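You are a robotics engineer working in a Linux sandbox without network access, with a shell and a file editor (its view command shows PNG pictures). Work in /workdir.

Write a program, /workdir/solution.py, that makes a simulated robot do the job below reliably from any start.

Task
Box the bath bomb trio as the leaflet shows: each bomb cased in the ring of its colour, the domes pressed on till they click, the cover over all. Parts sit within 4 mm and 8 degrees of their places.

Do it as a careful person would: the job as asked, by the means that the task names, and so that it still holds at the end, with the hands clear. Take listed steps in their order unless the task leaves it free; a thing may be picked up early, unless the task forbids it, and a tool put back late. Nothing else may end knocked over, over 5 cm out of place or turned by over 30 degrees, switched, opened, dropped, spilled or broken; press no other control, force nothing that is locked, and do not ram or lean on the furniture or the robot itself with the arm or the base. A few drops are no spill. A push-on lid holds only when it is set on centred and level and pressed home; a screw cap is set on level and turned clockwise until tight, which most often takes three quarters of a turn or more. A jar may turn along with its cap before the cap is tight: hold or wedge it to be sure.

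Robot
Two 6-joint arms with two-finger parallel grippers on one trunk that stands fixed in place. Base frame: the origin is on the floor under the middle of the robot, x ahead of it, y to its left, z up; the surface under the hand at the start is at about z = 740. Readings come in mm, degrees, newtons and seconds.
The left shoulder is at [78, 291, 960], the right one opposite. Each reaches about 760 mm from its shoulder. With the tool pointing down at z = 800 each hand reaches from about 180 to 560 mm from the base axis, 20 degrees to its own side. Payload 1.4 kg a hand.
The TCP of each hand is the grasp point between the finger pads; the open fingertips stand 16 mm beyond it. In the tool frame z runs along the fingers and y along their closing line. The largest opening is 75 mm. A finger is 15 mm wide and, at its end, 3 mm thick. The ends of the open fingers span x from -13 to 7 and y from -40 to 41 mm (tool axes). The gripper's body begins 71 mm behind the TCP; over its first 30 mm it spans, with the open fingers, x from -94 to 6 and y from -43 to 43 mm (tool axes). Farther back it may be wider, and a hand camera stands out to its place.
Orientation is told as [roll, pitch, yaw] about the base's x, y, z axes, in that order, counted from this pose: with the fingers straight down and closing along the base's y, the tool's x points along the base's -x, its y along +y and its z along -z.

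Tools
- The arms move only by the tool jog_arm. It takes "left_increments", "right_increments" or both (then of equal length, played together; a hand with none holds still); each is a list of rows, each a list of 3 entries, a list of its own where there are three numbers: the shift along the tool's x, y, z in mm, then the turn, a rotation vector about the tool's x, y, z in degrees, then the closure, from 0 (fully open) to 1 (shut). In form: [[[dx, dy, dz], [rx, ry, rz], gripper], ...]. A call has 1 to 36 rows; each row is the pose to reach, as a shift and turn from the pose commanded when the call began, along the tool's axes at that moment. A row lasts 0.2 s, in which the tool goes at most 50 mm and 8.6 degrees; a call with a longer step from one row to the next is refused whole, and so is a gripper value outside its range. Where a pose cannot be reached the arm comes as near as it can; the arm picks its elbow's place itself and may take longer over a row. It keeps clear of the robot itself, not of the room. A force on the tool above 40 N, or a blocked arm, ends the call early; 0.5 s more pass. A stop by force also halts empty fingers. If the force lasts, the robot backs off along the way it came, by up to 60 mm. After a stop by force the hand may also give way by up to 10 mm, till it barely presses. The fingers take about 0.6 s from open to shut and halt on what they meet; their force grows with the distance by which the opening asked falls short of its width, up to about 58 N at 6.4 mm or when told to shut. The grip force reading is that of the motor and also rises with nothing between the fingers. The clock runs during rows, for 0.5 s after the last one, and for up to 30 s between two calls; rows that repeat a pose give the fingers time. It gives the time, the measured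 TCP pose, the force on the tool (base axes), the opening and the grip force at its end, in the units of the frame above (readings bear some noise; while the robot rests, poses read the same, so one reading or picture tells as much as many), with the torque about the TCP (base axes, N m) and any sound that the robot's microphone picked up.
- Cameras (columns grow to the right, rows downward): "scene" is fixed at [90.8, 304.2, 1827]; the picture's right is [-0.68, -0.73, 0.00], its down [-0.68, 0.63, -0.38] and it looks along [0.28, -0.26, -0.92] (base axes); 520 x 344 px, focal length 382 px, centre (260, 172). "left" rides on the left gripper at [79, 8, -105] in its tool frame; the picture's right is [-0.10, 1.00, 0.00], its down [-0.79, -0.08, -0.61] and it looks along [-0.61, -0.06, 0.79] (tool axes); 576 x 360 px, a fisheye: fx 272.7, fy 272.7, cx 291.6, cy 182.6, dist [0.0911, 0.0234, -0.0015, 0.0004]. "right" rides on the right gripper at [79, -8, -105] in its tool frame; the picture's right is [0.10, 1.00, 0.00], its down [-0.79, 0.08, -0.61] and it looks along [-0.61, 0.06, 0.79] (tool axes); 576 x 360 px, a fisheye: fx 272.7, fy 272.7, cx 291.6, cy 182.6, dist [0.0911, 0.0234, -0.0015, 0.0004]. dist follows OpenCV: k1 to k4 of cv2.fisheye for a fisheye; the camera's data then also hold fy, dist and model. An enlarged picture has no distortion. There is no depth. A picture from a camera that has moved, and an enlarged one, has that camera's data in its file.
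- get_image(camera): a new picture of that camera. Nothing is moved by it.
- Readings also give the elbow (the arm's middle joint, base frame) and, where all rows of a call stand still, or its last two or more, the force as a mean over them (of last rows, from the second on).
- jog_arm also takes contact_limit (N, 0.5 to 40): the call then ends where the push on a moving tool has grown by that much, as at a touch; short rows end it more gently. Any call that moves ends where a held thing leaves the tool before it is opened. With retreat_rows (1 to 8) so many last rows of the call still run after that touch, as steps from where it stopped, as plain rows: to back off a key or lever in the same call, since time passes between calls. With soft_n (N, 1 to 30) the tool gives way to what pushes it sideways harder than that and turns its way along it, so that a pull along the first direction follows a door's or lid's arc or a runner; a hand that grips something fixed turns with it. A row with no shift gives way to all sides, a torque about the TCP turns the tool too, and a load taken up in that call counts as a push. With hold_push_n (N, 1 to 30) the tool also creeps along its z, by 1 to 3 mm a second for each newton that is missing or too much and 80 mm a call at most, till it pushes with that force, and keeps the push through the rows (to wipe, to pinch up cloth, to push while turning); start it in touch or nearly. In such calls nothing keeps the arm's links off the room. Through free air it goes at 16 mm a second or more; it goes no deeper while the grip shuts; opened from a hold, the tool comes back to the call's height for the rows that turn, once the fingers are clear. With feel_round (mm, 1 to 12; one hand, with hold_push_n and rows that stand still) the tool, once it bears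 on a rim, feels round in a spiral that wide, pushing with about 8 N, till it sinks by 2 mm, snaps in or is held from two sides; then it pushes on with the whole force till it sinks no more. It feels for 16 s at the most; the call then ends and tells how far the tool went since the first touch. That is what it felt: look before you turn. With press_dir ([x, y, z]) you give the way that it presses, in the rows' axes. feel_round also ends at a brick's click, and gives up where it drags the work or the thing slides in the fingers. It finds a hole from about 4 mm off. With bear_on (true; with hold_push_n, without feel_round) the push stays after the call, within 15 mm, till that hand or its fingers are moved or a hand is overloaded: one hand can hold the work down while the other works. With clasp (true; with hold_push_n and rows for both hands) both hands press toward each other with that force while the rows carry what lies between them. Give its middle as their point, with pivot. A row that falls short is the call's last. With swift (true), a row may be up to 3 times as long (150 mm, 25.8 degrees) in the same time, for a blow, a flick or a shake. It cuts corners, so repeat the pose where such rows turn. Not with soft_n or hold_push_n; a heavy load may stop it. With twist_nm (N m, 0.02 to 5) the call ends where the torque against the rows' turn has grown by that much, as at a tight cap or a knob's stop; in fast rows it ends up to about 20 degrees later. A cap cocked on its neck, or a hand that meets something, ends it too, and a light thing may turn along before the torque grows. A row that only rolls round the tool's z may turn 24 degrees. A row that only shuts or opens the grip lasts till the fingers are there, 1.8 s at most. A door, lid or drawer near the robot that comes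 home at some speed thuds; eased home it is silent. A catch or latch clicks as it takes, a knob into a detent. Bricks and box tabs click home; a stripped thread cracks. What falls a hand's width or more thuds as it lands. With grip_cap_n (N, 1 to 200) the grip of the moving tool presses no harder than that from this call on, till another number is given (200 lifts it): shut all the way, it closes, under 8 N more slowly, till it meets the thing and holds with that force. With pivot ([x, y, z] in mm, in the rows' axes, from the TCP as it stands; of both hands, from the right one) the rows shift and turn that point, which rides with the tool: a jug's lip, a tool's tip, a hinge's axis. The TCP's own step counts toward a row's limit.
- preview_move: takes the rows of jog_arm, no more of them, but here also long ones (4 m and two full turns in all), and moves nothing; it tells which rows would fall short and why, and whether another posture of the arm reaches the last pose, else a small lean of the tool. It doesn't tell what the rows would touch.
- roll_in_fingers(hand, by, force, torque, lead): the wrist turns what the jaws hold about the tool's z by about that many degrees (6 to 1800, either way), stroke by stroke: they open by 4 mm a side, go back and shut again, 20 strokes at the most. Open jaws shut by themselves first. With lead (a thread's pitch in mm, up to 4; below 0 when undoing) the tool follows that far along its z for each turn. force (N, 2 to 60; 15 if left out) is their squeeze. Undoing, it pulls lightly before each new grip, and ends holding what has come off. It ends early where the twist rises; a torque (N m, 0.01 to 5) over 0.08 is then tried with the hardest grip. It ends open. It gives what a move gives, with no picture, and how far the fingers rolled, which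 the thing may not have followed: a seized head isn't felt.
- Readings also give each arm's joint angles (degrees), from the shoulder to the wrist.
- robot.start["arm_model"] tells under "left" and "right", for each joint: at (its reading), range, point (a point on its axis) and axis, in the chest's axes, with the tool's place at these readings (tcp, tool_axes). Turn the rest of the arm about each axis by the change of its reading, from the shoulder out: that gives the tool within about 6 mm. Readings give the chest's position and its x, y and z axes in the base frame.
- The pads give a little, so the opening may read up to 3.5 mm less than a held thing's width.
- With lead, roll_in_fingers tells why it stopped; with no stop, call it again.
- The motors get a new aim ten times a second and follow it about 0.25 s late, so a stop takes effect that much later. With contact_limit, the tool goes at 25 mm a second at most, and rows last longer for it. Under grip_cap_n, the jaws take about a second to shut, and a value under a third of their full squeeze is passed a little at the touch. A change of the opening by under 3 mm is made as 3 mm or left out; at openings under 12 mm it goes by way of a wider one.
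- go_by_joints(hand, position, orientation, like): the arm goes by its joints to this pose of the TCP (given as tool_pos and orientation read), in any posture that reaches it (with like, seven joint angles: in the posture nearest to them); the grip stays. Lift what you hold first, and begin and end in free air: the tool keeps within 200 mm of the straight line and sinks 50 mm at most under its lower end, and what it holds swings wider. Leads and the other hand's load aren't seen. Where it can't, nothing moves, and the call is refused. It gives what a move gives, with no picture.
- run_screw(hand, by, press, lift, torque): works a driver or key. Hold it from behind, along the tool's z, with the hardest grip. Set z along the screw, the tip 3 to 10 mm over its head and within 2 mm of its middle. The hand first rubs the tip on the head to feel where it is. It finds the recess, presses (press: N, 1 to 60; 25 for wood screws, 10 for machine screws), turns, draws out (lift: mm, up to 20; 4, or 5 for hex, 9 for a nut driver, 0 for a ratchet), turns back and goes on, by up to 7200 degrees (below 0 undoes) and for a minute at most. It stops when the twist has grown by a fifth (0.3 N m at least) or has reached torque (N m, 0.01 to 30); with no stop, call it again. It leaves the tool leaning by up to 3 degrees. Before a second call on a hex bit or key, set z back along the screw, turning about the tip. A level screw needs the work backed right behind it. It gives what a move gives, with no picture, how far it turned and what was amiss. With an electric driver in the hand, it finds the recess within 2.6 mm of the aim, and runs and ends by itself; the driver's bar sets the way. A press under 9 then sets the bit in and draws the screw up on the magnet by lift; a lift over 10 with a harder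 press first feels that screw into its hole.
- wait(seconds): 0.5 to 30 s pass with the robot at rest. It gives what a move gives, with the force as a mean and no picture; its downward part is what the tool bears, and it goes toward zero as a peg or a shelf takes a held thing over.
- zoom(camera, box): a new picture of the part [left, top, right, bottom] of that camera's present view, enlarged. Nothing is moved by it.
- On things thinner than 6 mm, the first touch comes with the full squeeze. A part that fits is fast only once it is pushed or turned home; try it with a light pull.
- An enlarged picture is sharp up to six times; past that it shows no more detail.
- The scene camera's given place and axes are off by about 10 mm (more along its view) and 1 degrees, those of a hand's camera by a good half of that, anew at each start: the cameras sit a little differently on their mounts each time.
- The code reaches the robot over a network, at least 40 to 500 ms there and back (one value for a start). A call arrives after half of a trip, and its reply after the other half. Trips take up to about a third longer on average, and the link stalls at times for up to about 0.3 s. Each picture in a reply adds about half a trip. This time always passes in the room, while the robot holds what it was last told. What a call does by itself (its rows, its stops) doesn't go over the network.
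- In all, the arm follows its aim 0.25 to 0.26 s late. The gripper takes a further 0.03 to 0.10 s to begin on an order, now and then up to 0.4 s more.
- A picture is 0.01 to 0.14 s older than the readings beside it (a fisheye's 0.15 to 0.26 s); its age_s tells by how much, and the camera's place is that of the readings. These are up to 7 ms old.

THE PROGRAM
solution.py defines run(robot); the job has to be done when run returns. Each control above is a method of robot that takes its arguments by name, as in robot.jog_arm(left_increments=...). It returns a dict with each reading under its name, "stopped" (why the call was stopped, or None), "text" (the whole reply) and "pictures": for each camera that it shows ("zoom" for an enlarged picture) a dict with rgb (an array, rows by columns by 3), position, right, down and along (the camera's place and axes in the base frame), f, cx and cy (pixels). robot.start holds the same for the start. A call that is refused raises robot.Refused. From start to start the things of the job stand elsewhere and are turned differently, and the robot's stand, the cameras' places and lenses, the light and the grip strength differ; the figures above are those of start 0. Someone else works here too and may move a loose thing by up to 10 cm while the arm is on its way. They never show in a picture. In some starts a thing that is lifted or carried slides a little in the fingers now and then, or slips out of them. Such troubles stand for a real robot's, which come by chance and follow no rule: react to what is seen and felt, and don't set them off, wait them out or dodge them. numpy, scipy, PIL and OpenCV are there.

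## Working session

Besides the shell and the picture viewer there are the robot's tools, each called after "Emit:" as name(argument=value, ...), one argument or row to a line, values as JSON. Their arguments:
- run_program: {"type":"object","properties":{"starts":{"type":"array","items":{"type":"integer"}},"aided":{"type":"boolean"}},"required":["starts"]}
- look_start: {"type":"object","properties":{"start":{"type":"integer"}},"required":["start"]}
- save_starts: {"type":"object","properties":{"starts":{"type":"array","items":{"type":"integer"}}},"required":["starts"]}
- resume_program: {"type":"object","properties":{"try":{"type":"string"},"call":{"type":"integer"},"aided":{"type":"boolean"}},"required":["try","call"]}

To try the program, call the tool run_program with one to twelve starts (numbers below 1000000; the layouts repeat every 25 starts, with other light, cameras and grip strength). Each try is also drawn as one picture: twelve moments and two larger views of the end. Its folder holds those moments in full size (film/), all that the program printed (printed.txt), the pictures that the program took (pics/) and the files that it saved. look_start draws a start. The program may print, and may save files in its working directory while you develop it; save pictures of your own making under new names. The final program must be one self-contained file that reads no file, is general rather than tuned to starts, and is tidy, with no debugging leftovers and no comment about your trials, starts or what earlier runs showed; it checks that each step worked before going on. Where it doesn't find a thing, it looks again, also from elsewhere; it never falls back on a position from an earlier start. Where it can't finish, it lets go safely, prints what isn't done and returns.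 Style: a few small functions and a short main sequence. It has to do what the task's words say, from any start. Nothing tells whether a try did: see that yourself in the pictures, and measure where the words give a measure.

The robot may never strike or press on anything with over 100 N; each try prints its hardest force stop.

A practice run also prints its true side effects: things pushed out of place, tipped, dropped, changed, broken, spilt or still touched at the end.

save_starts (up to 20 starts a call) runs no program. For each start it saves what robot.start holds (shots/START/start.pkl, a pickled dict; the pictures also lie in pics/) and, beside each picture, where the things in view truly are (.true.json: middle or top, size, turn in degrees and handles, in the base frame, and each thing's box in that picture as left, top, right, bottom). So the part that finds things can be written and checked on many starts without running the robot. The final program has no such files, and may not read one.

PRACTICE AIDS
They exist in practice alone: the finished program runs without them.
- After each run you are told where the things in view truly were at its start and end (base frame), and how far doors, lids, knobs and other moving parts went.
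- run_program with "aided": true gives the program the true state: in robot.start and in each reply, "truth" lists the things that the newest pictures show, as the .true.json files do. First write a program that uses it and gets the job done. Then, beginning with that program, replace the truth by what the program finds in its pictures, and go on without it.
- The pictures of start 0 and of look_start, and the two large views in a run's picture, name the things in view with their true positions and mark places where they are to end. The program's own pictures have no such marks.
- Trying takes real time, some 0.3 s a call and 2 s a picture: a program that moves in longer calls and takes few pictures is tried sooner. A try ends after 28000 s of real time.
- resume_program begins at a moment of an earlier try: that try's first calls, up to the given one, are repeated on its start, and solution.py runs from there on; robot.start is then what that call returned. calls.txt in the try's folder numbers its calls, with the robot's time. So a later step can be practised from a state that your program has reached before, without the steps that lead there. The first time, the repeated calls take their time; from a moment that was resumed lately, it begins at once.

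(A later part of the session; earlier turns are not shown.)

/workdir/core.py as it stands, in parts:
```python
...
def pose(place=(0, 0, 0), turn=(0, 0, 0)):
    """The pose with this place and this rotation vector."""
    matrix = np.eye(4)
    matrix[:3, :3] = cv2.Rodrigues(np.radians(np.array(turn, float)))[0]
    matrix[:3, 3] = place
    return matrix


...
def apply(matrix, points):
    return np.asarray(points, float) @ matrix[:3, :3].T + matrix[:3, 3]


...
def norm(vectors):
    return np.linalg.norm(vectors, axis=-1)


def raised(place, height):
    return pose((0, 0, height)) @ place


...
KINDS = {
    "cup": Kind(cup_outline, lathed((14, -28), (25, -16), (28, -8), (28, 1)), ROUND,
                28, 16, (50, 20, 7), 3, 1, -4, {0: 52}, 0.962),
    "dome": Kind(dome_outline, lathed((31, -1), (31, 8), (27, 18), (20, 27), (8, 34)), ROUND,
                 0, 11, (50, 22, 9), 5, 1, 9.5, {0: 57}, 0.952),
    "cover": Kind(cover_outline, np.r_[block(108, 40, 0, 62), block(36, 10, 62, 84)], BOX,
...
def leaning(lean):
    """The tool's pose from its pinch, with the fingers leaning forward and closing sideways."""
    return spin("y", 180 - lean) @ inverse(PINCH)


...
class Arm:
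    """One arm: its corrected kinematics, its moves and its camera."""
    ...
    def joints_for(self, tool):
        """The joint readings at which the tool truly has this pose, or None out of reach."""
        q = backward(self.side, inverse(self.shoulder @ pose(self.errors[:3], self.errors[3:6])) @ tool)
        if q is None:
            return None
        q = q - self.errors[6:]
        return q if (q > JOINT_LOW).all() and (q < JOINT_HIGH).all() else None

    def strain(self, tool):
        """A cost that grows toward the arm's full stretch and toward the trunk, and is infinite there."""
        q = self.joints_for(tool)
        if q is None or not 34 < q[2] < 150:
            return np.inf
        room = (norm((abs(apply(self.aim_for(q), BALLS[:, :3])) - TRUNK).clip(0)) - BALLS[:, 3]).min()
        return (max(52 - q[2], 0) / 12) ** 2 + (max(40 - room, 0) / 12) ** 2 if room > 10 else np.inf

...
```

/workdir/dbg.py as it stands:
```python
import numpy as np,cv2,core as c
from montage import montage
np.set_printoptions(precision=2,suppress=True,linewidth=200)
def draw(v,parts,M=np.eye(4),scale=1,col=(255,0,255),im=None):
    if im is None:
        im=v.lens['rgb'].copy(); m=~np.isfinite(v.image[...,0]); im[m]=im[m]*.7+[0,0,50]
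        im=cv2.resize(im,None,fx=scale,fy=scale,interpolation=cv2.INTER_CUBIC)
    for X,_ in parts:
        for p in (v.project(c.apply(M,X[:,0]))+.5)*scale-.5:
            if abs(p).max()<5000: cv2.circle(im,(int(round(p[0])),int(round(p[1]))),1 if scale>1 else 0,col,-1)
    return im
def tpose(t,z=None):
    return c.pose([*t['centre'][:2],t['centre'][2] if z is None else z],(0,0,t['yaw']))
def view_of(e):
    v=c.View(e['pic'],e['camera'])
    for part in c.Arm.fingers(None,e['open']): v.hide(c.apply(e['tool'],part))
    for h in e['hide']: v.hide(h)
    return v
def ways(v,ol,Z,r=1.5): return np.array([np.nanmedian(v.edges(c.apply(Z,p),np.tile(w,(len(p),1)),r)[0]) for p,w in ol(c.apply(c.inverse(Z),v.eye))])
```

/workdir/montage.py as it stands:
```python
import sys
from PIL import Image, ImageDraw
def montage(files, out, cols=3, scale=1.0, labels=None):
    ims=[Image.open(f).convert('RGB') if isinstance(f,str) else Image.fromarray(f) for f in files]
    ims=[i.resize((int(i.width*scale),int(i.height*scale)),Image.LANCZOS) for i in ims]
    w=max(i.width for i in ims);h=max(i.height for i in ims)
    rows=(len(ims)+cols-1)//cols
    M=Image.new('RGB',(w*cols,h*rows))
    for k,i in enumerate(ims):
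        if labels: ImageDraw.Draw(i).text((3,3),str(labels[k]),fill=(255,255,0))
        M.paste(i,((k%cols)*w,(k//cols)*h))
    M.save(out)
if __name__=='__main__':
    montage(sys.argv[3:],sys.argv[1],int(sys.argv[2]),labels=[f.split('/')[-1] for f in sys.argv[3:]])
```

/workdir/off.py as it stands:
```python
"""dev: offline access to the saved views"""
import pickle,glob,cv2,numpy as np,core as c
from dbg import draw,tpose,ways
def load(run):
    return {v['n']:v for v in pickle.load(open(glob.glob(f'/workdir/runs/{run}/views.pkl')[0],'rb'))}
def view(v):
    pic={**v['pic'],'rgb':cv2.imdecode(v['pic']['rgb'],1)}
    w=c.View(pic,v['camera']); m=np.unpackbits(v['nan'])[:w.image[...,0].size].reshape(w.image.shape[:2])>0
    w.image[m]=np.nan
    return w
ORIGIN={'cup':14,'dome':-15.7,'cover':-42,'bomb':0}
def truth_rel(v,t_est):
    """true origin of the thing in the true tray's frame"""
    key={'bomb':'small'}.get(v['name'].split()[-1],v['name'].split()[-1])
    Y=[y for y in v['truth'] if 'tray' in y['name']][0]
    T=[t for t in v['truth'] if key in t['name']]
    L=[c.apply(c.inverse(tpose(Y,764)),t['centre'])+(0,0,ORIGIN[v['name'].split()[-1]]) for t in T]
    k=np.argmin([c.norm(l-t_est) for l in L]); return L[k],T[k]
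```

```bash
cd /workdir && cat diag.py | head -40; ls runs/038_start224/film; awk '$2>700 && $2<1000' runs/038_start224/calls.txt | awk '{printf "%s:%s:%s  ", $1,$2,$4}' | fold -w 200; ls runs/038_start224/pics | sed -n 1,10p
```

```text
"""python3 diag.py run n,n,.. [cols scale]: refit saved views, edge points green (good), yellow (weak), red (off)"""
from off import *
from montage import montage
import sys
V=load(sys.argv[1]); F=[];Ls=[]
for n in map(int,sys.argv[2].split(',')):
    v=V[n]; w=view(v); ol=(c.veiled_tray_outline if len(sys.argv)>5 else c.tray_outline) if v['name']=='tray' else c.KINDS[v['name']].outline
    fr=c.BOX if v['name']=='tray' else c.KINDS[v['name']].freedom
    g,P=c.locate(w,ol,v['guess'],fr,v['spread'])
    C,col=c.traced(w,ol,P); way,s,_=w.edges(C,col,1)
    im=draw(w,[],P,1)
    for p,a,b in zip(w.project(C[:,0]),way,s):
        if np.isfinite(b): cv2.circle(im,tuple(int(round(x)) for x in p),1,(255,255,0) if b<=.4 else (0,255,0) if abs(a)<.45 else (255,0,0),-1)
    cv2.imwrite(f'v/x{len(F)}.png',im[::-1,::-1,::-1]); F.append(f'v/x{len(F)}.png'); Ls.append('%d %s %.2f'%(n,v['name'],g))
montage(F,'v/a.png',cols=int(sys.argv[3]) if len(sys.argv)>3 else 3,scale=float(sys.argv[4]) if len(sys.argv)>4 else .8,labels=Ls)
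00_0s.png
01_85s.png
02_190s.png
03_369s.png
04_716s.png
05_982s.png
06_1351s.png
07_1853s.png
08_2538s.png
09_2961s.png
10_3456s.png
11_3978s.png
399:701.9:jog_arm  400:707.4:jog_arm  401:709.5:jog_arm  402:709.9:zoom  403:710.6:zoom  404:711.2:zoom  405:711.9:zoom  406:712.6:zoom  407:715.6:jog_arm  408:716.0:zoom  409:716.8:zoom  410:719.4:jo
g_arm  411:719.8:zoom  412:720.5:zoom  413:721.9:go_by_joints  414:724.0:jog_arm  415:726.1:jog_arm  416:728.2:jog_arm  417:728.6:zoom  418:729.4:zoom  419:730.8:go_by_joints  420:733.1:jog_arm  421:7
34.4:jog_arm  422:737.3:jog_arm  423:738.4:jog_arm  424:738.8:zoom  425:739.6:zoom  426:742.6:jog_arm  427:749.1:jog_arm  428:755.2:jog_arm  429:757.3:jog_arm  430:757.7:zoom  431:762.4:jog_arm  432:7
65.1:jog_arm  433:766.2:go_by_joints  434:768.5:jog_arm  435:770.8:jog_arm  436:773.1:jog_arm  437:774.2:go_by_joints  438:775.7:jog_arm  439:777.2:jog_arm  440:778.7:jog_arm  441:780.3:jog_arm  442:7
83.1:jog_arm  443:785.0:jog_arm  444:785.4:zoom  445:786.2:zoom  446:797.9:jog_arm  447:800.0:jog_arm  448:806.5:jog_arm  449:808.8:jog_arm  450:809.2:zoom  451:811.9:jog_arm  452:812.3:zoom  453:813.
8:jog_arm  454:814.9:go_by_joints  455:817.0:jog_arm  456:819.7:jog_arm  457:820.1:zoom  458:821.5:go_by_joints  459:823.6:jog_arm  460:825.7:jog_arm  461:827.8:jog_arm  462:830.1:jog_arm  463:832.2:j
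og_arm  464:834.3:jog_arm  465:834.7:zoom  466:836.1:go_by_joints  467:838.2:jog_arm  468:840.4:jog_arm  469:842.5:jog_arm  470:844.6:jog_arm  471:846.7:jog_arm  472:848.9:jog_arm  473:849.2:zoom  474
:850.7:go_by_joints  475:852.9:jog_arm  476:855.0:jog_arm  477:857.1:jog_arm  478:859.2:jog_arm  479:861.3:jog_arm  480:863.4:jog_arm  481:864.5:jog_arm  482:865.6:jog_arm  483:866.7:jog_arm  484:870.
2:jog_arm  485:871.3:jog_arm  486:878.0:jog_arm  487:880.1:jog_arm  488:885.2:jog_arm  489:887.3:jog_arm  490:887.8:get_image  491:888.8:zoom  492:900.3:jog_arm  493:902.4:jog_arm  494:909.1:jog_arm  
495:911.5:jog_arm  496:911.9:zoom  497:914.7:jog_arm  498:915.1:zoom  499:916.6:jog_arm  500:917.7:go_by_joints  501:919.8:jog_arm  502:922.5:jog_arm  503:922.9:zoom  504:924.3:go_by_joints  505:926.4
:jog_arm  506:928.5:jog_arm  507:928.9:zoom  508:931.3:jog_arm  509:932.4:go_by_joints  510:935.1:jog_arm  511:935.5:zoom  512:939.0:jog_arm  513:945.9:jog_arm  514:948.5:jog_arm  515:951.2:jog_arm  5
16:952.5:jog_arm  517:955.4:jog_arm  518:956.7:jog_arm  519:960.2:jog_arm  520:967.9:jog_arm  521:970.0:jog_arm  522:975.1:jog_arm  523:977.2:jog_arm  524:977.6:zoom  525:980.3:jog_arm  526:980.7:zoom
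  527:982.1:jog_arm  528:983.2:go_by_joints  529:985.9:jog_arm  530:986.3:zoom  531:987.8:go_by_joints  532:989.9:jog_arm  533:992.0:jog_arm  534:994.0:jog_arm  535:994.5:zoom  536:995.9:go_by_joints 
 537:998.0:jog_arm  538:998.4:zoom  000_left.json
000_left.png
000_right.json
000_right.png
000_scene.json
000_scene.png
007_left.json
007_left.png
010_left.json
010_left.png
```

```bash
cd /workdir && ls runs/038_start224/pics | awk -F_ '$1>=420 && $1<=515' | grep png | tr '\n' ' '; cat montage.py; python3 - <<'E'
import json,glob
for f in sorted(glob.glob('runs/038_start224/pics/*.json')):
    n=int(f.split('/')[-1].split('_')[0])
    if 424<=n<=512:
        d=json.load(open(f)); print(f.split('/')[-1], [round(x) for x in d['position']], [round(x,2) for x in d['along']])
E
```

```text
424_zoom.png 425_zoom.png 429_zoom.png 432_zoom.png 438_zoom.png 441_zoom.png 445_zoom.png 449_zoom.png 450_zoom.png 451_zoom.png 452_zoom.png 453_zoom.png 456_zoom.png 457_zoom.png 459_zoom.png 460_zoom.png 465_zoom.png 466_zoom.png 472_zoom.png 473_zoom.png 479_zoom.png 493_zoom.png 494_zoom.png 500_zoom.png 502_zoom.png 507_zoom.png 515_zoom.png import sys
from PIL import Image, ImageDraw
def montage(files, out, cols=3, scale=1.0, labels=None):
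    ims=[Image.open(f).convert('RGB') if isinstance(f,str) else Image.fromarray(f) for f in files]
    ims=[i.resize((int(i.width*scale),int(i.height*scale)),Image.LANCZOS) for i in ims]
    w=max(i.width for i in ims);h=max(i.height for i in ims)
    rows=(len(ims)+cols-1)//cols
    M=Image.new('RGB',(w*cols,h*rows))
    for k,i in enumerate(ims):
        if labels: ImageDraw.Draw(i).text((3,3),str(labels[k]),fill=(255,255,0))
        M.paste(i,((k%cols)*w,(k//cols)*h))
    M.save(out)
if __name__=='__main__':
    montage(sys.argv[3:],sys.argv[1],int(sys.argv[2]),labels=[f.split('/')[-1] for f in sys.argv[3:]])
424_zoom.json [464, 80, 896] [0.79, -0.49, -0.37]
425_zoom.json [464, 80, 896] [0.79, -0.49, -0.37]
429_zoom.json [382, -267, 901] [0.81, 0.19, -0.55]
432_zoom.json [378, -265, 864] [0.8, 0.18, -0.57]
438_zoom.json [380, -265, 844] [0.81, 0.18, -0.56]
441_zoom.json [379, -265, 845] [0.81, 0.18, -0.56]
445_zoom.json [378, -266, 874] [0.81, 0.18, -0.56]
449_zoom.json [337, -28, 928] [0.7, 0.45, -0.56]
450_zoom.json [337, -28, 928] [0.7, 0.45, -0.56]
451_zoom.json [337, -28, 928] [0.7, 0.45, -0.56]
452_zoom.json [337, -28, 928] [0.7, 0.45, -0.56]
453_zoom.json [337, -28, 928] [0.7, 0.45, -0.56]
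456_zoom.json [335, -26, 898] [0.7, 0.45, -0.55]
457_zoom.json [335, -26, 898] [0.7, 0.45, -0.55]
459_zoom.json [334, -26, 885] [0.7, 0.45, -0.56]
460_zoom.json [334, -26, 885] [0.7, 0.45, -0.56]
465_zoom.json [335, -25, 885] [0.7, 0.45, -0.55]
466_zoom.json [335, -25, 885] [0.7, 0.45, -0.55]
472_zoom.json [336, -26, 916] [0.7, 0.44, -0.57]
473_zoom.json [336, -26, 916] [0.7, 0.44, -0.57]
479_zoom.json [350, 91, 938] [0.6, -0.52, -0.6]
493_zoom.json [352, 90, 937] [0.6, -0.52, -0.6]
494_zoom.json [352, 90, 937] [0.6, -0.52, -0.6]
500_zoom.json [547, -142, 851] [0.98, 0.07, -0.18]
502_zoom.json [553, -139, 818] [0.99, 0.07, -0.15]
507_zoom.json [552, -143, 797] [0.98, 0.07, -0.16]
```

```bash
cd /workdir && python3 - <<'E'
import json,glob
from montage import montage
F=[]
for f in sorted(glob.glob('runs/038_start224/pics/*.json')):
    n=int(f.split('/')[-1].split('_')[0])
    if 494<=n<=590:
        d=json.load(open(f)); print(f.split('/')[-1], [round(x) for x in d['position']], [round(x,2) for x in d['along']]); F.append(f.replace('.json','.png'))
from PIL import Image
import numpy as np
F=F[:16]
ims=[np.array(Image.open(f).convert('RGB').rotate(180).resize((320,320))) for f in F]
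montage(ims,'v/a.png',cols=4,labels=[f.split('/')[-1] for f in F])
E
```

```text
494_zoom.json [352, 90, 937] [0.6, -0.52, -0.6]
500_zoom.json [547, -142, 851] [0.98, 0.07, -0.18]
502_zoom.json [553, -139, 818] [0.99, 0.07, -0.15]
507_zoom.json [552, -143, 797] [0.98, 0.07, -0.16]
515_zoom.json [555, -141, 796] [0.98, 0.08, -0.15]
524_zoom.json [555, -142, 797] [0.98, 0.08, -0.16]
542_left.json [319, 134, 1071] [0.68, -0.05, -0.73]
543_zoom.json [319, 134, 1071] [0.68, -0.05, -0.73]
548_zoom.json [549, -142, 841] [0.99, 0.07, -0.13]
550_zoom.json [546, -141, 806] [1.0, 0.07, -0.07]
555_zoom.json [550, -140, 786] [0.99, 0.07, -0.08]
559_zoom.json [550, -140, 786] [0.99, 0.07, -0.08]
564_zoom.json [548, -142, 814] [0.99, 0.07, -0.09]
577_zoom.json [341, 218, 893] [0.8, -0.29, -0.53]
579_zoom.json [342, 218, 858] [0.79, -0.29, -0.54]
584_zoom.json [344, 219, 838] [0.8, -0.29, -0.53]
589_zoom.json [344, 219, 838] [0.79, -0.28, -0.54]
```

View /workdir/v/a.png

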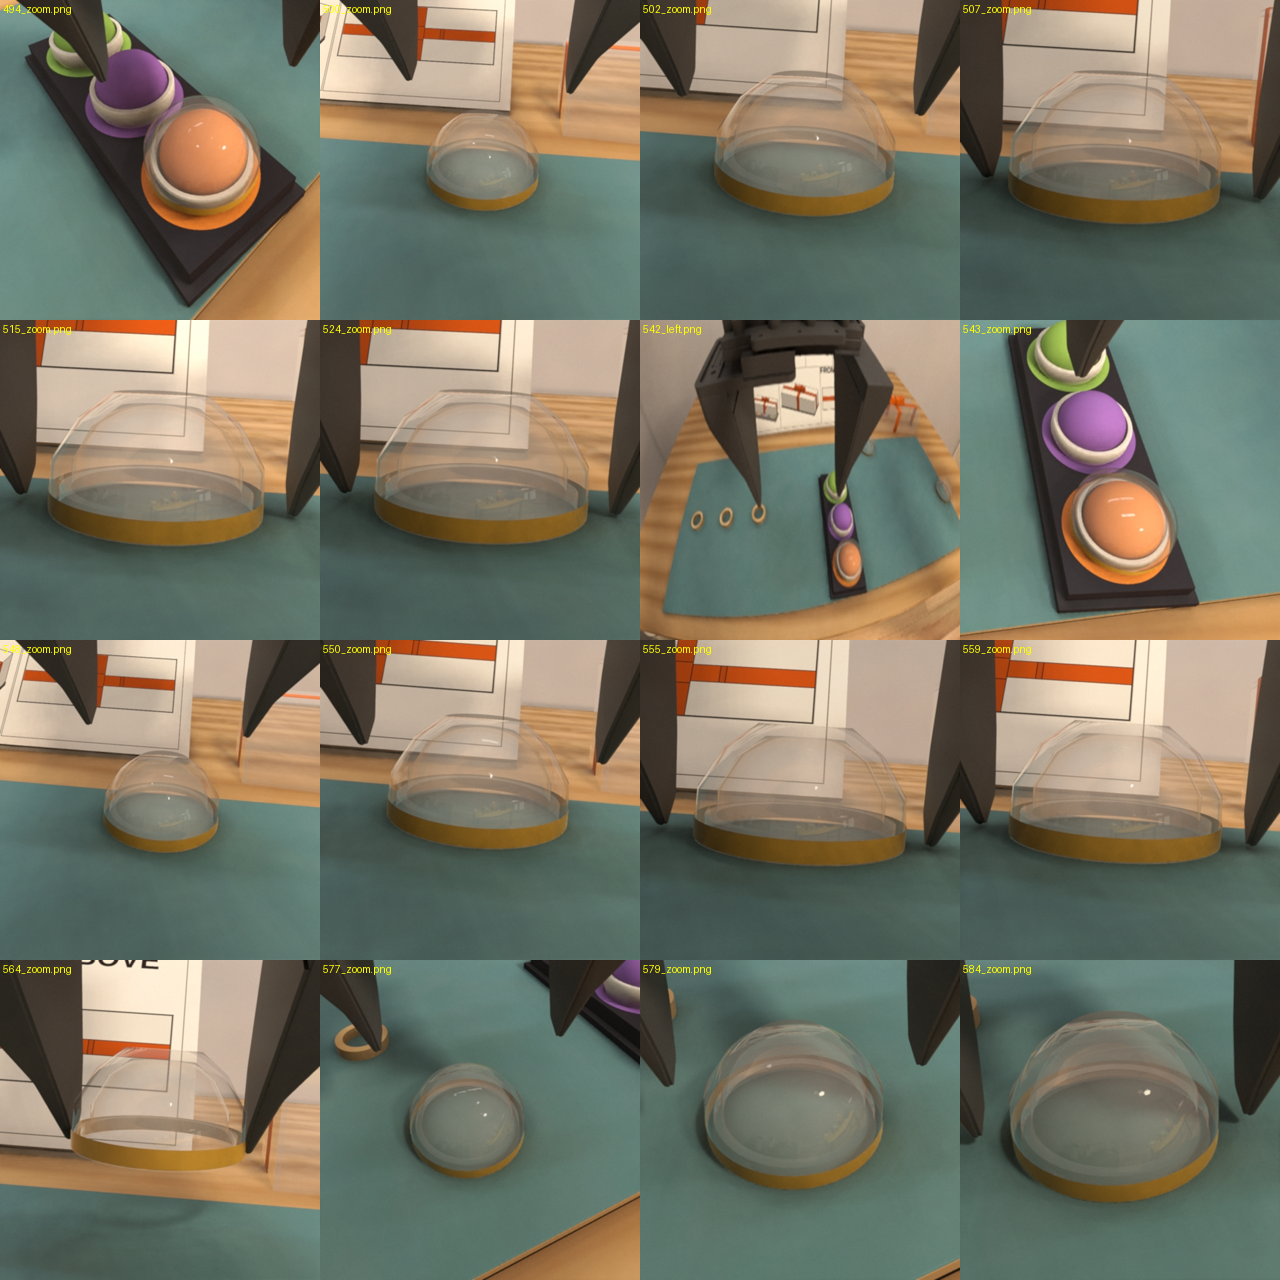

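View /workdir/runs/038_start224/pics/542_left.png

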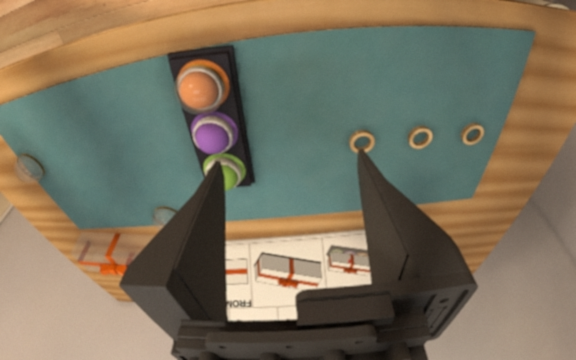

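```bash
cd /workdir && cat spy.py | head -120; cat off.py
```

```text
"""dev: logs what core does, with the truth beside it where the run is aided"""
import sys,time,pickle,functools,traceback
from dbg import *
S=dict(n=0,t=0,truth=[],all={},views=[],job=None)
def log(*a):
    if a==('',): return
    with open('log.txt','a') as f: print('%4d'%S['t'],*a,file=f)
class Rob:
    def __init__(s,r): s.r=r; s.start=r.start; s.Refused=r.Refused; s.calls=0; s.note(r.start)
    def note(s,r):
        S['t']=r.get('time',S['t'])
        if r.get('pictures'): S['truth']=r.get('truth',[])
        if r.get('heard'): log('   HEARD',r['heard'])
        if r.get('stopped'): log('   STOPPED',r['stopped'])
        for l in str(r.get('text','')).split('\n'):
            if not any(l.startswith(k) for k in ('time','left_','right_','chest','heard')) and l.strip() and 'times; it' not in l and l[:25] not in S['all']: S['all'][l[:25]]=1; log('   TEXT',l[:200])
    def __getattr__(s,n):
        def f(**k):
            s.calls+=1
            try: r=getattr(s.r,n)(**k)
            except s.Refused as e: log('   REFUSED',n,e); raise
            s.note(r); return r
        return f
def fmt(P,yaw=False): return '(%.1f %.1f %.1f|%.1f %.1f%s)'%(*P[:3,3],*(P[:2,2]*57.3),'|%.1f'%c.heading(P[:,0]) if yaw else '')
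def true_near(name,p):
    key={'bomb':'small'}.get(name.split()[-1],name.split()[-1]); T=[t for t in S['truth'] if key in t['name']]
    if not T: return ''
    t=min(T,key=lambda t:c.norm(np.array(t['centre'][:2])-p[:2])); o='T%s t%d'%(tuple(int(x) for x in t['centre']),t['tilt'])
    if key in('tray','cover'): o+=' y%d'%t['yaw']
    Y=[y for y in S['truth'] if 'tray' in y['name']]
    if Y and key!='tray':
        l=c.apply(c.inverse(tpose(Y[0],764)),t['centre'])
        if abs(l[0])<120 and abs(l[1])<50: o+=' rel(%.1f %.1f)'%(l[0],l[1])
    return o
_locate=c.locate
def locate(view,outline,guess,freedom,spread):
    g,P=_locate(view,outline,guess,freedom,spread); fr=sys._getframe(1)
    name=fr.f_locals['thing'].name if fr.f_code.co_name=='match' else None
    while fr.f_code.co_name.startswith('<') or fr.f_code.co_name in('match','best_of'): fr=fr.f_back
    who=fr.f_code.co_name; name=name or {c.tray_outline:'tray',c.veiled_tray_outline:'tray'}.get(outline) or [k for k,v in c.KINDS.items() if v.outline is outline][0]
    S['n']+=1; tag=who[:4]+'_'+name.replace(' ','')
    cv2.imwrite('d%03d_%s.jpg'%(S['n'],tag),draw(view,outline(c.apply(c.inverse(P),view.eye)),P,col=(0,0,255) if name=='cover' else (255,0,255))[::-1,::-1,::-1])
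    arm=fr.f_locals.get('arm'); S['views'].append(dict(n=S['n'],who=who,name=name,pic={**view.lens,'rgb':cv2.imencode('.png',view.lens['rgb'])[1]},nan=np.packbits(np.isnan(view.image[...,0])),camera=view.camera,guess=guess,spread=spread,P=P,g=g,tool=arm.tool,open=arm.opening,held=fr.f_locals.get('held'),truth=S['truth']))
    d=c.twist(c.inverse(guess)@P)
    log('   %3d'%S['n'],tag,'%.2f'%g,fmt(P,name in('tray','cover')),'d(%.1f %.1f %.1f)'%tuple(d[:3]),('op%.1f'%arm.opening if fr.f_locals.get('held') else ''),true_near(name,P[:3,3]))
    return g,P
c.locate=locate
def wrap(cls,name,before=None,after=None):
    f=getattr(cls,name)
    def g(self,*a,**k):
        if before: log(before(self,*a,**k))
        r=f(self,*a,**k)
        if after: log(after(self,r,*a,**k))
        return r
    setattr(cls,name,g)
def st(s): return '%s r%d lean%d swing%d c%.1f w%d'%(s.arm.name[0],c.norm(s.place[:2,3]-s.arm.shoulder[:2,3]),np.degrees(np.arccos(-s.hold[2,2]))+.5,(c.heading(-(s.place@s.hold)[:,0])-s.arm.bearing(s.place)+180)%360-180,s.cost,s.width)
wrap(c.Job,'box',before=lambda j,n,r:'BOX %s %s call %d cpu %d drag %s'%(n,r,j.arms[0].robot.calls,time.process_time(),[a.drag[:,[1,3,4]].T.round(1).tolist() for a in j.arms]))
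wrap(c.Job,'plan',after=lambda j,r,*a:' PLAN %s -> %s %s'%(st(r[0]),st(r[1]),'' if r[2] else 'RELAY %s'%fmt(r[1].place,1)))
wrap(c.Job,'sits',after=lambda j,r,a,t,s:' SEAT %s %s %s'%(t.name,fmt(c.inverse(s)@c.inverse(j.tray)@t.place,t.name=='cover'),r))
wrap(c.Job,'recover',before=lambda j:' TROUBLE %s'%(sys.exc_info()[1],))
wrap(c.Scene,'calibrate',after=lambda j,r,a:' CALIB %s %s'%(a.name,a.errors.round(1)))
wrap(c.Scene,'survey',after=lambda j,r,*a:' LOOSE %s'%' '.join(t.name[:3]+str(t.place[:2,3].round().astype(int)) for t in j.loose) if S.pop('scanned',0) else '')
_scan=c.Scene.scan
def scan(*a): S['scanned']=1; _scan(*a)
c.Scene.scan=scan
c.TRIES=5
wrap(c.Arm,'sink',before=lambda a,h,g,d:'  over %s'%a.miss(a.q,h,g).round(1),after=lambda a,r,h,g,d:'  sunk %s %s'%(a.miss(a.q,h,g).round(1),r))
wrap(c.Job,'let_go',before=lambda j:'  release at %s'%(fmt(c.inverse(j.tray)@j.load.stance.arm.tool@j.load.held)))
wrap(c.Arm,'press',before=lambda a,g:S.update(clicks=a.clicks) or '  press %s from %s q %s'%(a.name,a.miss(a.q,c.TIPS,g).round(1),a.q.round()),after=lambda a,r,g:'  PRESSED %s %s'%(a.clicks>S['clicks'],a.miss(a.q,c.TIPS,g).round(1)))
wrap(c.Job,'over_cup',after=lambda j,r,*a:'  cup at %s'%r[:2,3].round(1))
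wrap(c.Job,'enter',after=lambda j,r,s:'  ENTER %s %s'%(j.load.thing.name,r))
_play=c.Arm.play
def play(a,aims):
    _play(a,aims); f=sys._getframe(1)
    if f.f_code.co_name=='press':
        R=c.spin('z',-a.bearing(a.tool))[:3,:3]; log('     f',f.f_locals['force'],'off',(R@a.miss(a.q,c.TIPS,f.f_locals['goal'])[:3]).round(1),'F',(R@a.reply[a.name+'_force']).round(1),'dq',(a.q-f.f_locals['q']).round(1))
    f=f.f_back
    f=f.f_back
    if f.f_code.co_name=='settle':
        L=f.f_locals; R=c.spin('z',-a.bearing(a.tool))[:3,:3]; log('     settle',(R@L['off'][:3]).round(1),L['off'][3].round(1),'step',L['step'][[1,3,4,5]].round(2),'got',(a.q-S['q'])[[1,3,4,5]].round(2),'e%.1f'%(a.q-S['q'])[2])
_move=c.Arm.move
def move(a,tool,speed=180):
    g=a.within_reach(tool); q=a.q.copy()
    if a.joints_for(tool) is None or abs(a.joints_for(tool)-g).max()>.01: log('     LEANT',a.name[0],np.round(c.norm(c.twist(c.inverse(tool)@a.tool_at(g,a.errors))[3:])),sys._getframe(1).f_code.co_name)
    try: _move(a,tool,speed)
    finally:
        if g is not None and (abs(a.q-g).max()>1.5 or c.norm(a.tool[:3,3]-tool[:3,3])>10): log('     MOVE',a.name[0],'to',g.round(),'by',(g-q).round(1),'off',(a.q-g).round(1),(a.tool-tool)[:3,3].round())
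c.Arm.move=move
_jog=c.Arm.jog
def jog(a,steps,**k):
    S['q']=a.q.copy(); _jog(a,steps,**k)
c.Arm.play=play; c.Arm.jog=jog
def run(robot):
    try: c.run(Rob(robot)); log('END cpu %d'%time.process_time())
    except BaseException: log('CRASH',traceback.format_exc()); raise
    finally: pickle.dump(S['views'],open('views.pkl','wb'))
"""dev: offline access to the saved views"""
import pickle,glob,cv2,numpy as np,core as c
from dbg import draw,tpose,ways
def load(run):
    return {v['n']:v for v in pickle.load(open(glob.glob(f'/workdir/runs/{run}/views.pkl')[0],'rb'))}
def view(v):
    pic={**v['pic'],'rgb':cv2.imdecode(v['pic']['rgb'],1)}
    w=c.View(pic,v['camera']); m=np.unpackbits(v['nan'])[:w.image[...,0].size].reshape(w.image.shape[:2])>0
    w.image[m]=np.nan
    return w
ORIGIN={'cup':14,'dome':-15.7,'cover':-42,'bomb':0}
def truth_rel(v,t_est):
    """true origin of the thing in the true tray's frame"""
    key={'bomb':'small'}.get(v['name'].split()[-1],v['name'].split()[-1])
    Y=[y for y in v['truth'] if 'tray' in y['name']][0]
    T=[t for t in v['truth'] if key in t['name']]
    L=[c.apply(c.inverse(tpose(Y,764)),t['centre'])+(0,0,ORIGIN[v['name'].split()[-1]]) for t in T]
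    k=np.argmin([c.norm(l-t_est) for l in L]); return L[k],T[k]
```

```bash
cd /workdir && cat > t60.py <<'E'
import pickle, glob, numpy as np, core as c
class R: pass
r=R(); r.start=pickle.load(open(sorted(glob.glob('shots/*/start.pkl'))[0],'rb'))
arm=c.Arm(r,'right')
for name in ('cover','cup','dome','green bomb'):
    k=c.KINDS[name]
    print(name)
    for lean in range(30,95,5):
        hold=c.pose((0,0,k.pinch))@c.leaning(lean)
        best=None;best0=None
        for x in range(500,900,2):
            tool=c.pose((x,-300,c.MAT+k.rest))@hold
            if max(arm.strain(tool),arm.strain(c.raised(tool,60)))<np.inf: best=x; q=arm.joints_for(tool)
        tool=c.pose((best or 0,-300,c.MAT+k.rest))@hold
        print('  lean',lean,'max x',best,'camera low',round(c.apply(tool,c.CAMERA)[:,2].min()-c.MAT), np.round(q))
E
python3 t60.py
```

```text
cover
  lean 30 max x 648 camera low 116 [ 0. 61. 49. 39. 90.  0.]
  lean 35 max x 672 camera low 105 [ 0. 63. 48. 34. 90.  0.]
  lean 40 max x 694 camera low 93 [ 0. 64. 48. 28. 90.  0.]
  lean 45 max x 716 camera low 81 [ 0. 66. 46. 22. 90.  0.]
  lean 50 max x 738 camera low 69 [ 0. 69. 44. 17. 90.  0.]
  lean 55 max x 756 camera low 57 [ 0. 71. 44. 10. 90.  0.]
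  lean 60 max x 774 camera low 46 [ 0. 73. 42.  4. 90.  0.]
  lean 65 max x 790 camera low 34 [ 0. 76. 41. -2. 90.  0.]
  lean 70 max x 804 camera low 23 [ 0. 80. 38. -8. 90.  0.]
  lean 75 max x 816 camera low 12 [  0.  83.  35. -14.  90.   0.]
  lean 80 max x 822 camera low 1 [  0.  85.  36. -21.  90.   0.]
  lean 85 max x 828 camera low -9 [  0.  89.  34. -28.  90.   0.]
  lean 90 max x 828 camera low -18 [  0.  90.  35. -36.  90.   0.]
cup
  lean 30 max x 662 camera low 68 [ 0. 70. 44. 36. 90.  0.]
  lean 35 max x 684 camera low 57 [ 0. 71. 43. 31. 90.  0.]
  lean 40 max x 706 camera low 45 [ 0. 73. 42. 25. 90.  0.]
  lean 45 max x 726 camera low 33 [ 0. 74. 42. 19. 90.  0.]
  lean 50 max x 746 camera low 21 [ 0. 77. 40. 14. 90.  0.]
  lean 55 max x 764 camera low 9 [ 0. 79. 38.  8. 90.  0.]
  lean 60 max x 780 camera low -2 [ 0. 82. 36.  2. 90.  0.]
  lean 65 max x 794 camera low -14 [ 0. 85. 34. -4. 90.  0.]
  lean 70 max x 804 camera low -25 [  0.  87.  34. -11.  90.   0.]
  lean 75 max x 810 camera low -36 [  0.  88.  36. -19.  90.   0.]
  lean 80 max x 816 camera low -47 [  0.  91.  35. -26.  90.   0.]
  lean 85 max x 818 camera low -57 [  0.  94.  35. -33.  90.   0.]
  lean 90 max x 816 camera low -66 [  0.  96.  36. -42.  90.   0.]
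dome
  lean 30 max x 664 camera low 54 [ 0. 72. 43. 35. 90.  0.]
  lean 35 max x 686 camera low 42 [ 0. 73. 43. 30. 90.  0.]
  lean 40 max x 708 camera low 31 [ 0. 75. 41. 24. 90.  0.]
  lean 45 max x 728 camera low 19 [ 0. 77. 40. 18. 90.  0.]
  lean 50 max x 748 camera low 7 [ 0. 79. 37. 13. 90.  0.]
  lean 55 max x 766 camera low -5 [ 0. 82. 35.  8. 90.  0.]
  lean 60 max x 780 camera low -17 [ 0. 84. 35.  1. 90.  0.]
  lean 65 max x 792 camera low -29 [ 0. 86. 35. -6. 90.  0.]
  lean 70 max x 802 camera low -40 [  0.  89.  34. -13.  90.   0.]
  lean 75 max x 808 camera low -51 [  0.  90.  35. -21.  90.   0.]
  lean 80 max x 812 camera low -61 [  0.  93.  36. -28.  90.   0.]
  lean 85 max x 814 camera low -71 [  0.  96.  35. -35.  90.   0.]
  lean 90 max x 812 camera low -80 [  0.  98.  35. -43.  90.   0.]
green bomb
  lean 30 max x 662 camera low 68 [ 0. 70. 44. 36. 90.  0.]
  lean 35 max x 684 camera low 56 [ 0. 71. 44. 31. 90.  0.]
  lean 40 max x 706 camera low 45 [ 0. 73. 42. 25. 90.  0.]
  lean 45 max x 726 camera low 33 [ 0. 74. 42. 19. 90.  0.]
  lean 50 max x 746 camera low 21 [ 0. 77. 40. 14. 90.  0.]
  lean 55 max x 764 camera low 9 [ 0. 79. 38.  8. 90.  0.]
  lean 60 max x 780 camera low -3 [ 0. 82. 36.  2. 90.  0.]
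  lean 65 max x 794 camera low -15 [ 0. 85. 34. -4. 90.  0.]
  lean 70 max x 804 camera low -26 [  0.  87.  34. -11.  90.   0.]
  lean 75 max x 810 camera low -37 [  0.  89.  36. -19.  90.   0.]
  lean 80 max x 816 camera low -47 [  0.  92.  34. -26.  90.   0.]
  lean 85 max x 818 camera low -57 [  0.  94.  34. -33.  90.   0.]
  lean 90 max x 816 camera low -66 [  0.  96.  35. -42.  90.   0.]
```

```bash
cd /workdir && cat truths.py | head -30; ls shots | wc -l; cat > t61.py <<'E'
import glob,json,numpy as np
L={}
for d in glob.glob('shots/*'):
    s=int(d.split('/')[1])%25
    for f in glob.glob(d+'/**/*.true.json',recursive=True):
        T=json.load(open(f)); T=T if isinstance(T,list) else T.get('things',T)
        for t in T:
            if any(k in t['name'] for k in ('cup','small','dome','cover')):
                p=np.array(t['centre']); 
                L.setdefault(s,[])
                if all(np.linalg.norm(p-q)>10 for _,q in L[s]): L[s].append((t['name'].split()[-1],p))
rng=np.random.default_rng(0)
def r(p): return np.minimum(np.hypot(p[...,0]-60,p[...,1]-300),np.hypot(p[...,0]-60,p[...,1]+300))
for lim in (dict(cover=690,cup=698,dome=682,bomb=698),dict(cover=750,cup=698,dome=682,bomb=698),dict(cover=750,cup=730,dome=730,bomb=730)):
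  out={k:0 for k in lim}; n=0
  for s in sorted(L):
    for name,p in L[s]:
        a=rng.uniform(0,6.283,4000); m=rng.uniform(40,100,4000)
        q=p[:2]+np.c_[np.cos(a),np.sin(a)]*m[:,None]
        out[name]+=(r(q)>lim[name]).mean(); n+=1
  print(lim,{k:round(100*v/n,2) for k,v in out.items()},n)
for s in sorted(L): print(s,len(L[s]),sorted([(int(r(p)),n) for n,p in L[s]])[-3:], 'min x',sorted([(int(p[0]),int(p[1]),n) for n,p in L[s]])[0])
E
python3 t61.py
```

```text
import json,numpy as np
def load(s):
    things={}
    for c in ['scene','left','right']:
        for t in json.load(open(f'/workdir/shots/{s}/pics/000_{c}.true.json'))['things']: things[(t['name'],tuple(t['centre']))]=t
    return list(things.values())
25
{'cover': 690, 'cup': 698, 'dome': 682, 'bomb': 698} {'cover': np.float64(0.13), 'cup': np.float64(0.24), 'dome': np.float64(0.14), 'bomb': np.float64(0.15)} 250
{'cover': 750, 'cup': 698, 'dome': 682, 'bomb': 698} {'cover': np.float64(0.0), 'cup': np.float64(0.26), 'dome': np.float64(0.13), 'bomb': np.float64(0.15)} 250
{'cover': 750, 'cup': 730, 'dome': 730, 'bomb': 730} {'cover': np.float64(0.0), 'cup': np.float64(0.04), 'dome': np.float64(0.02), 'bomb': np.float64(0.02)} 250
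0 10 [(386, 'bomb'), (496, 'cover'), (516, 'bomb')] min x (295, 159, 'cup')
1 10 [(434, 'cup'), (506, 'cover'), (538, 'cup')] min x (289, 365, 'bomb')
2 10 [(509, 'dome'), (536, 'dome'), (585, 'cover')] min x (401, 295, 'bomb')
3 10 [(483, 'cover'), (488, 'cup'), (546, 'cup')] min x (296, -207, 'dome')
4 10 [(422, 'bomb'), (462, 'cup'), (550, 'cup')] min x (271, -154, 'dome')
5 10 [(513, 'bomb'), (584, 'cover'), (621, 'cup')] min x (394, 298, 'bomb')
6 10 [(375, 'bomb'), (442, 'cover'), (517, 'cup')] min x (294, -55, 'cup')
7 10 [(513, 'bomb'), (554, 'cover'), (564, 'cup')] min x (330, 166, 'cup')
8 10 [(443, 'cover'), (493, 'cup'), (547, 'dome')] min x (313, -283, 'dome')
9 10 [(464, 'cover'), (498, 'bomb'), (525, 'cup')] min x (301, -338, 'dome')
10 10 [(466, 'cover'), (499, 'cup'), (567, 'cup')] min x (338, 328, 'bomb')
11 10 [(584, 'cover'), (619, 'bomb'), (649, 'bomb')] min x (393, -292, 'dome')
12 10 [(536, 'cover'), (572, 'cup'), (626, 'bomb')] min x (411, 232, 'cup')
13 10 [(574, 'cup'), (606, 'cover'), (644, 'cup')] min x (387, -233, 'dome')
14 10 [(498, 'cover'), (567, 'cup'), (585, 'cup')] min x (343, -336, 'dome')
15 10 [(510, 'cover'), (521, 'cup'), (526, 'cup')] min x (290, -189, 'dome')
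16 10 [(438, 'cover'), (451, 'bomb'), (518, 'cup')] min x (299, 71, 'cup')
17 10 [(460, 'cup'), (470, 'cup'), (517, 'cup')] min x (285, -228, 'dome')
18 10 [(591, 'cover'), (599, 'cup'), (653, 'cup')] min x (461, -412, 'dome')
19 10 [(502, 'cup'), (530, 'cover'), (570, 'cup')] min x (362, 327, 'cup')
20 10 [(434, 'cup'), (439, 'cover'), (466, 'cup')] min x (201, -573, 'dome')
21 10 [(490, 'bomb'), (517, 'cup'), (541, 'cup')] min x (283, -94, 'dome')
22 10 [(537, 'bomb'), (539, 'cover'), (598, 'cup')] min x (392, -417, 'dome')
23 10 [(505, 'cup'), (531, 'cup'), (570, 'cover')] min x (335, 327, 'bomb')
24 10 [(629, 'cup'), (649, 'dome'), (650, 'cover')] min x (448, 411, 'bomb')
```

```bash
cd /workdir && cat > lastpics.py <<'E'
"""python3 lastpics.py run first last [step] [size]: montage of a try's pictures by index in sorted order (negative from the end)"""
import sys,glob,json,numpy as np
from PIL import Image
from montage import montage
F=sorted(glob.glob(f'runs/{sys.argv[1]}/pics/*.png'),key=lambda f:int(f.split('/')[-1].split('_')[0]))
a,b=int(sys.argv[2]),int(sys.argv[3]); F=F[a:b or None:int(sys.argv[4]) if len(sys.argv)>4 else 1]
z=int(sys.argv[5]) if len(sys.argv)>5 else 210
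montage([np.array(Image.open(f).convert('RGB').rotate(180).resize((z,z))) for f in F],'v/a.png',cols=1280//z,labels=[f.split('/')[-1][:-4] for f in F])
print(len(F))
E
python3 lastpics.py 038_start202 -36 0; cp v/a.png v/b.png; ls runs/038_start220/pics/*.png | wc -l
```

```text
36
288
```

View /workdir/v/b.png

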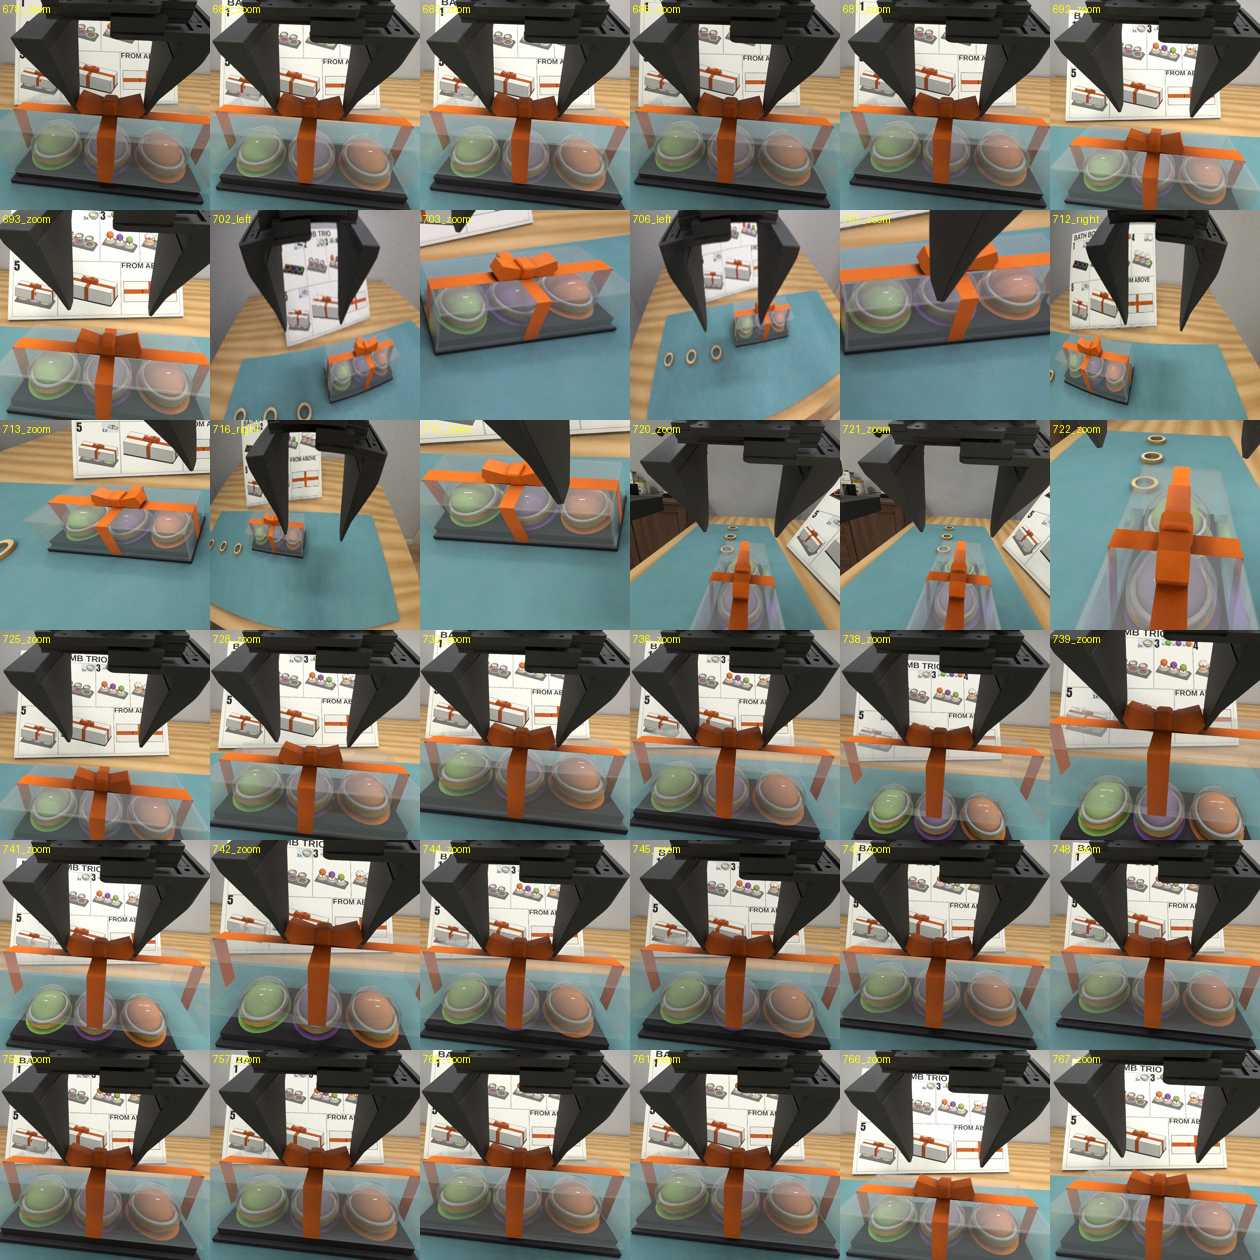

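```bash
cd /workdir && python3 lastpics.py 038_start220 -90 -24 2 210
```

```text
33
```

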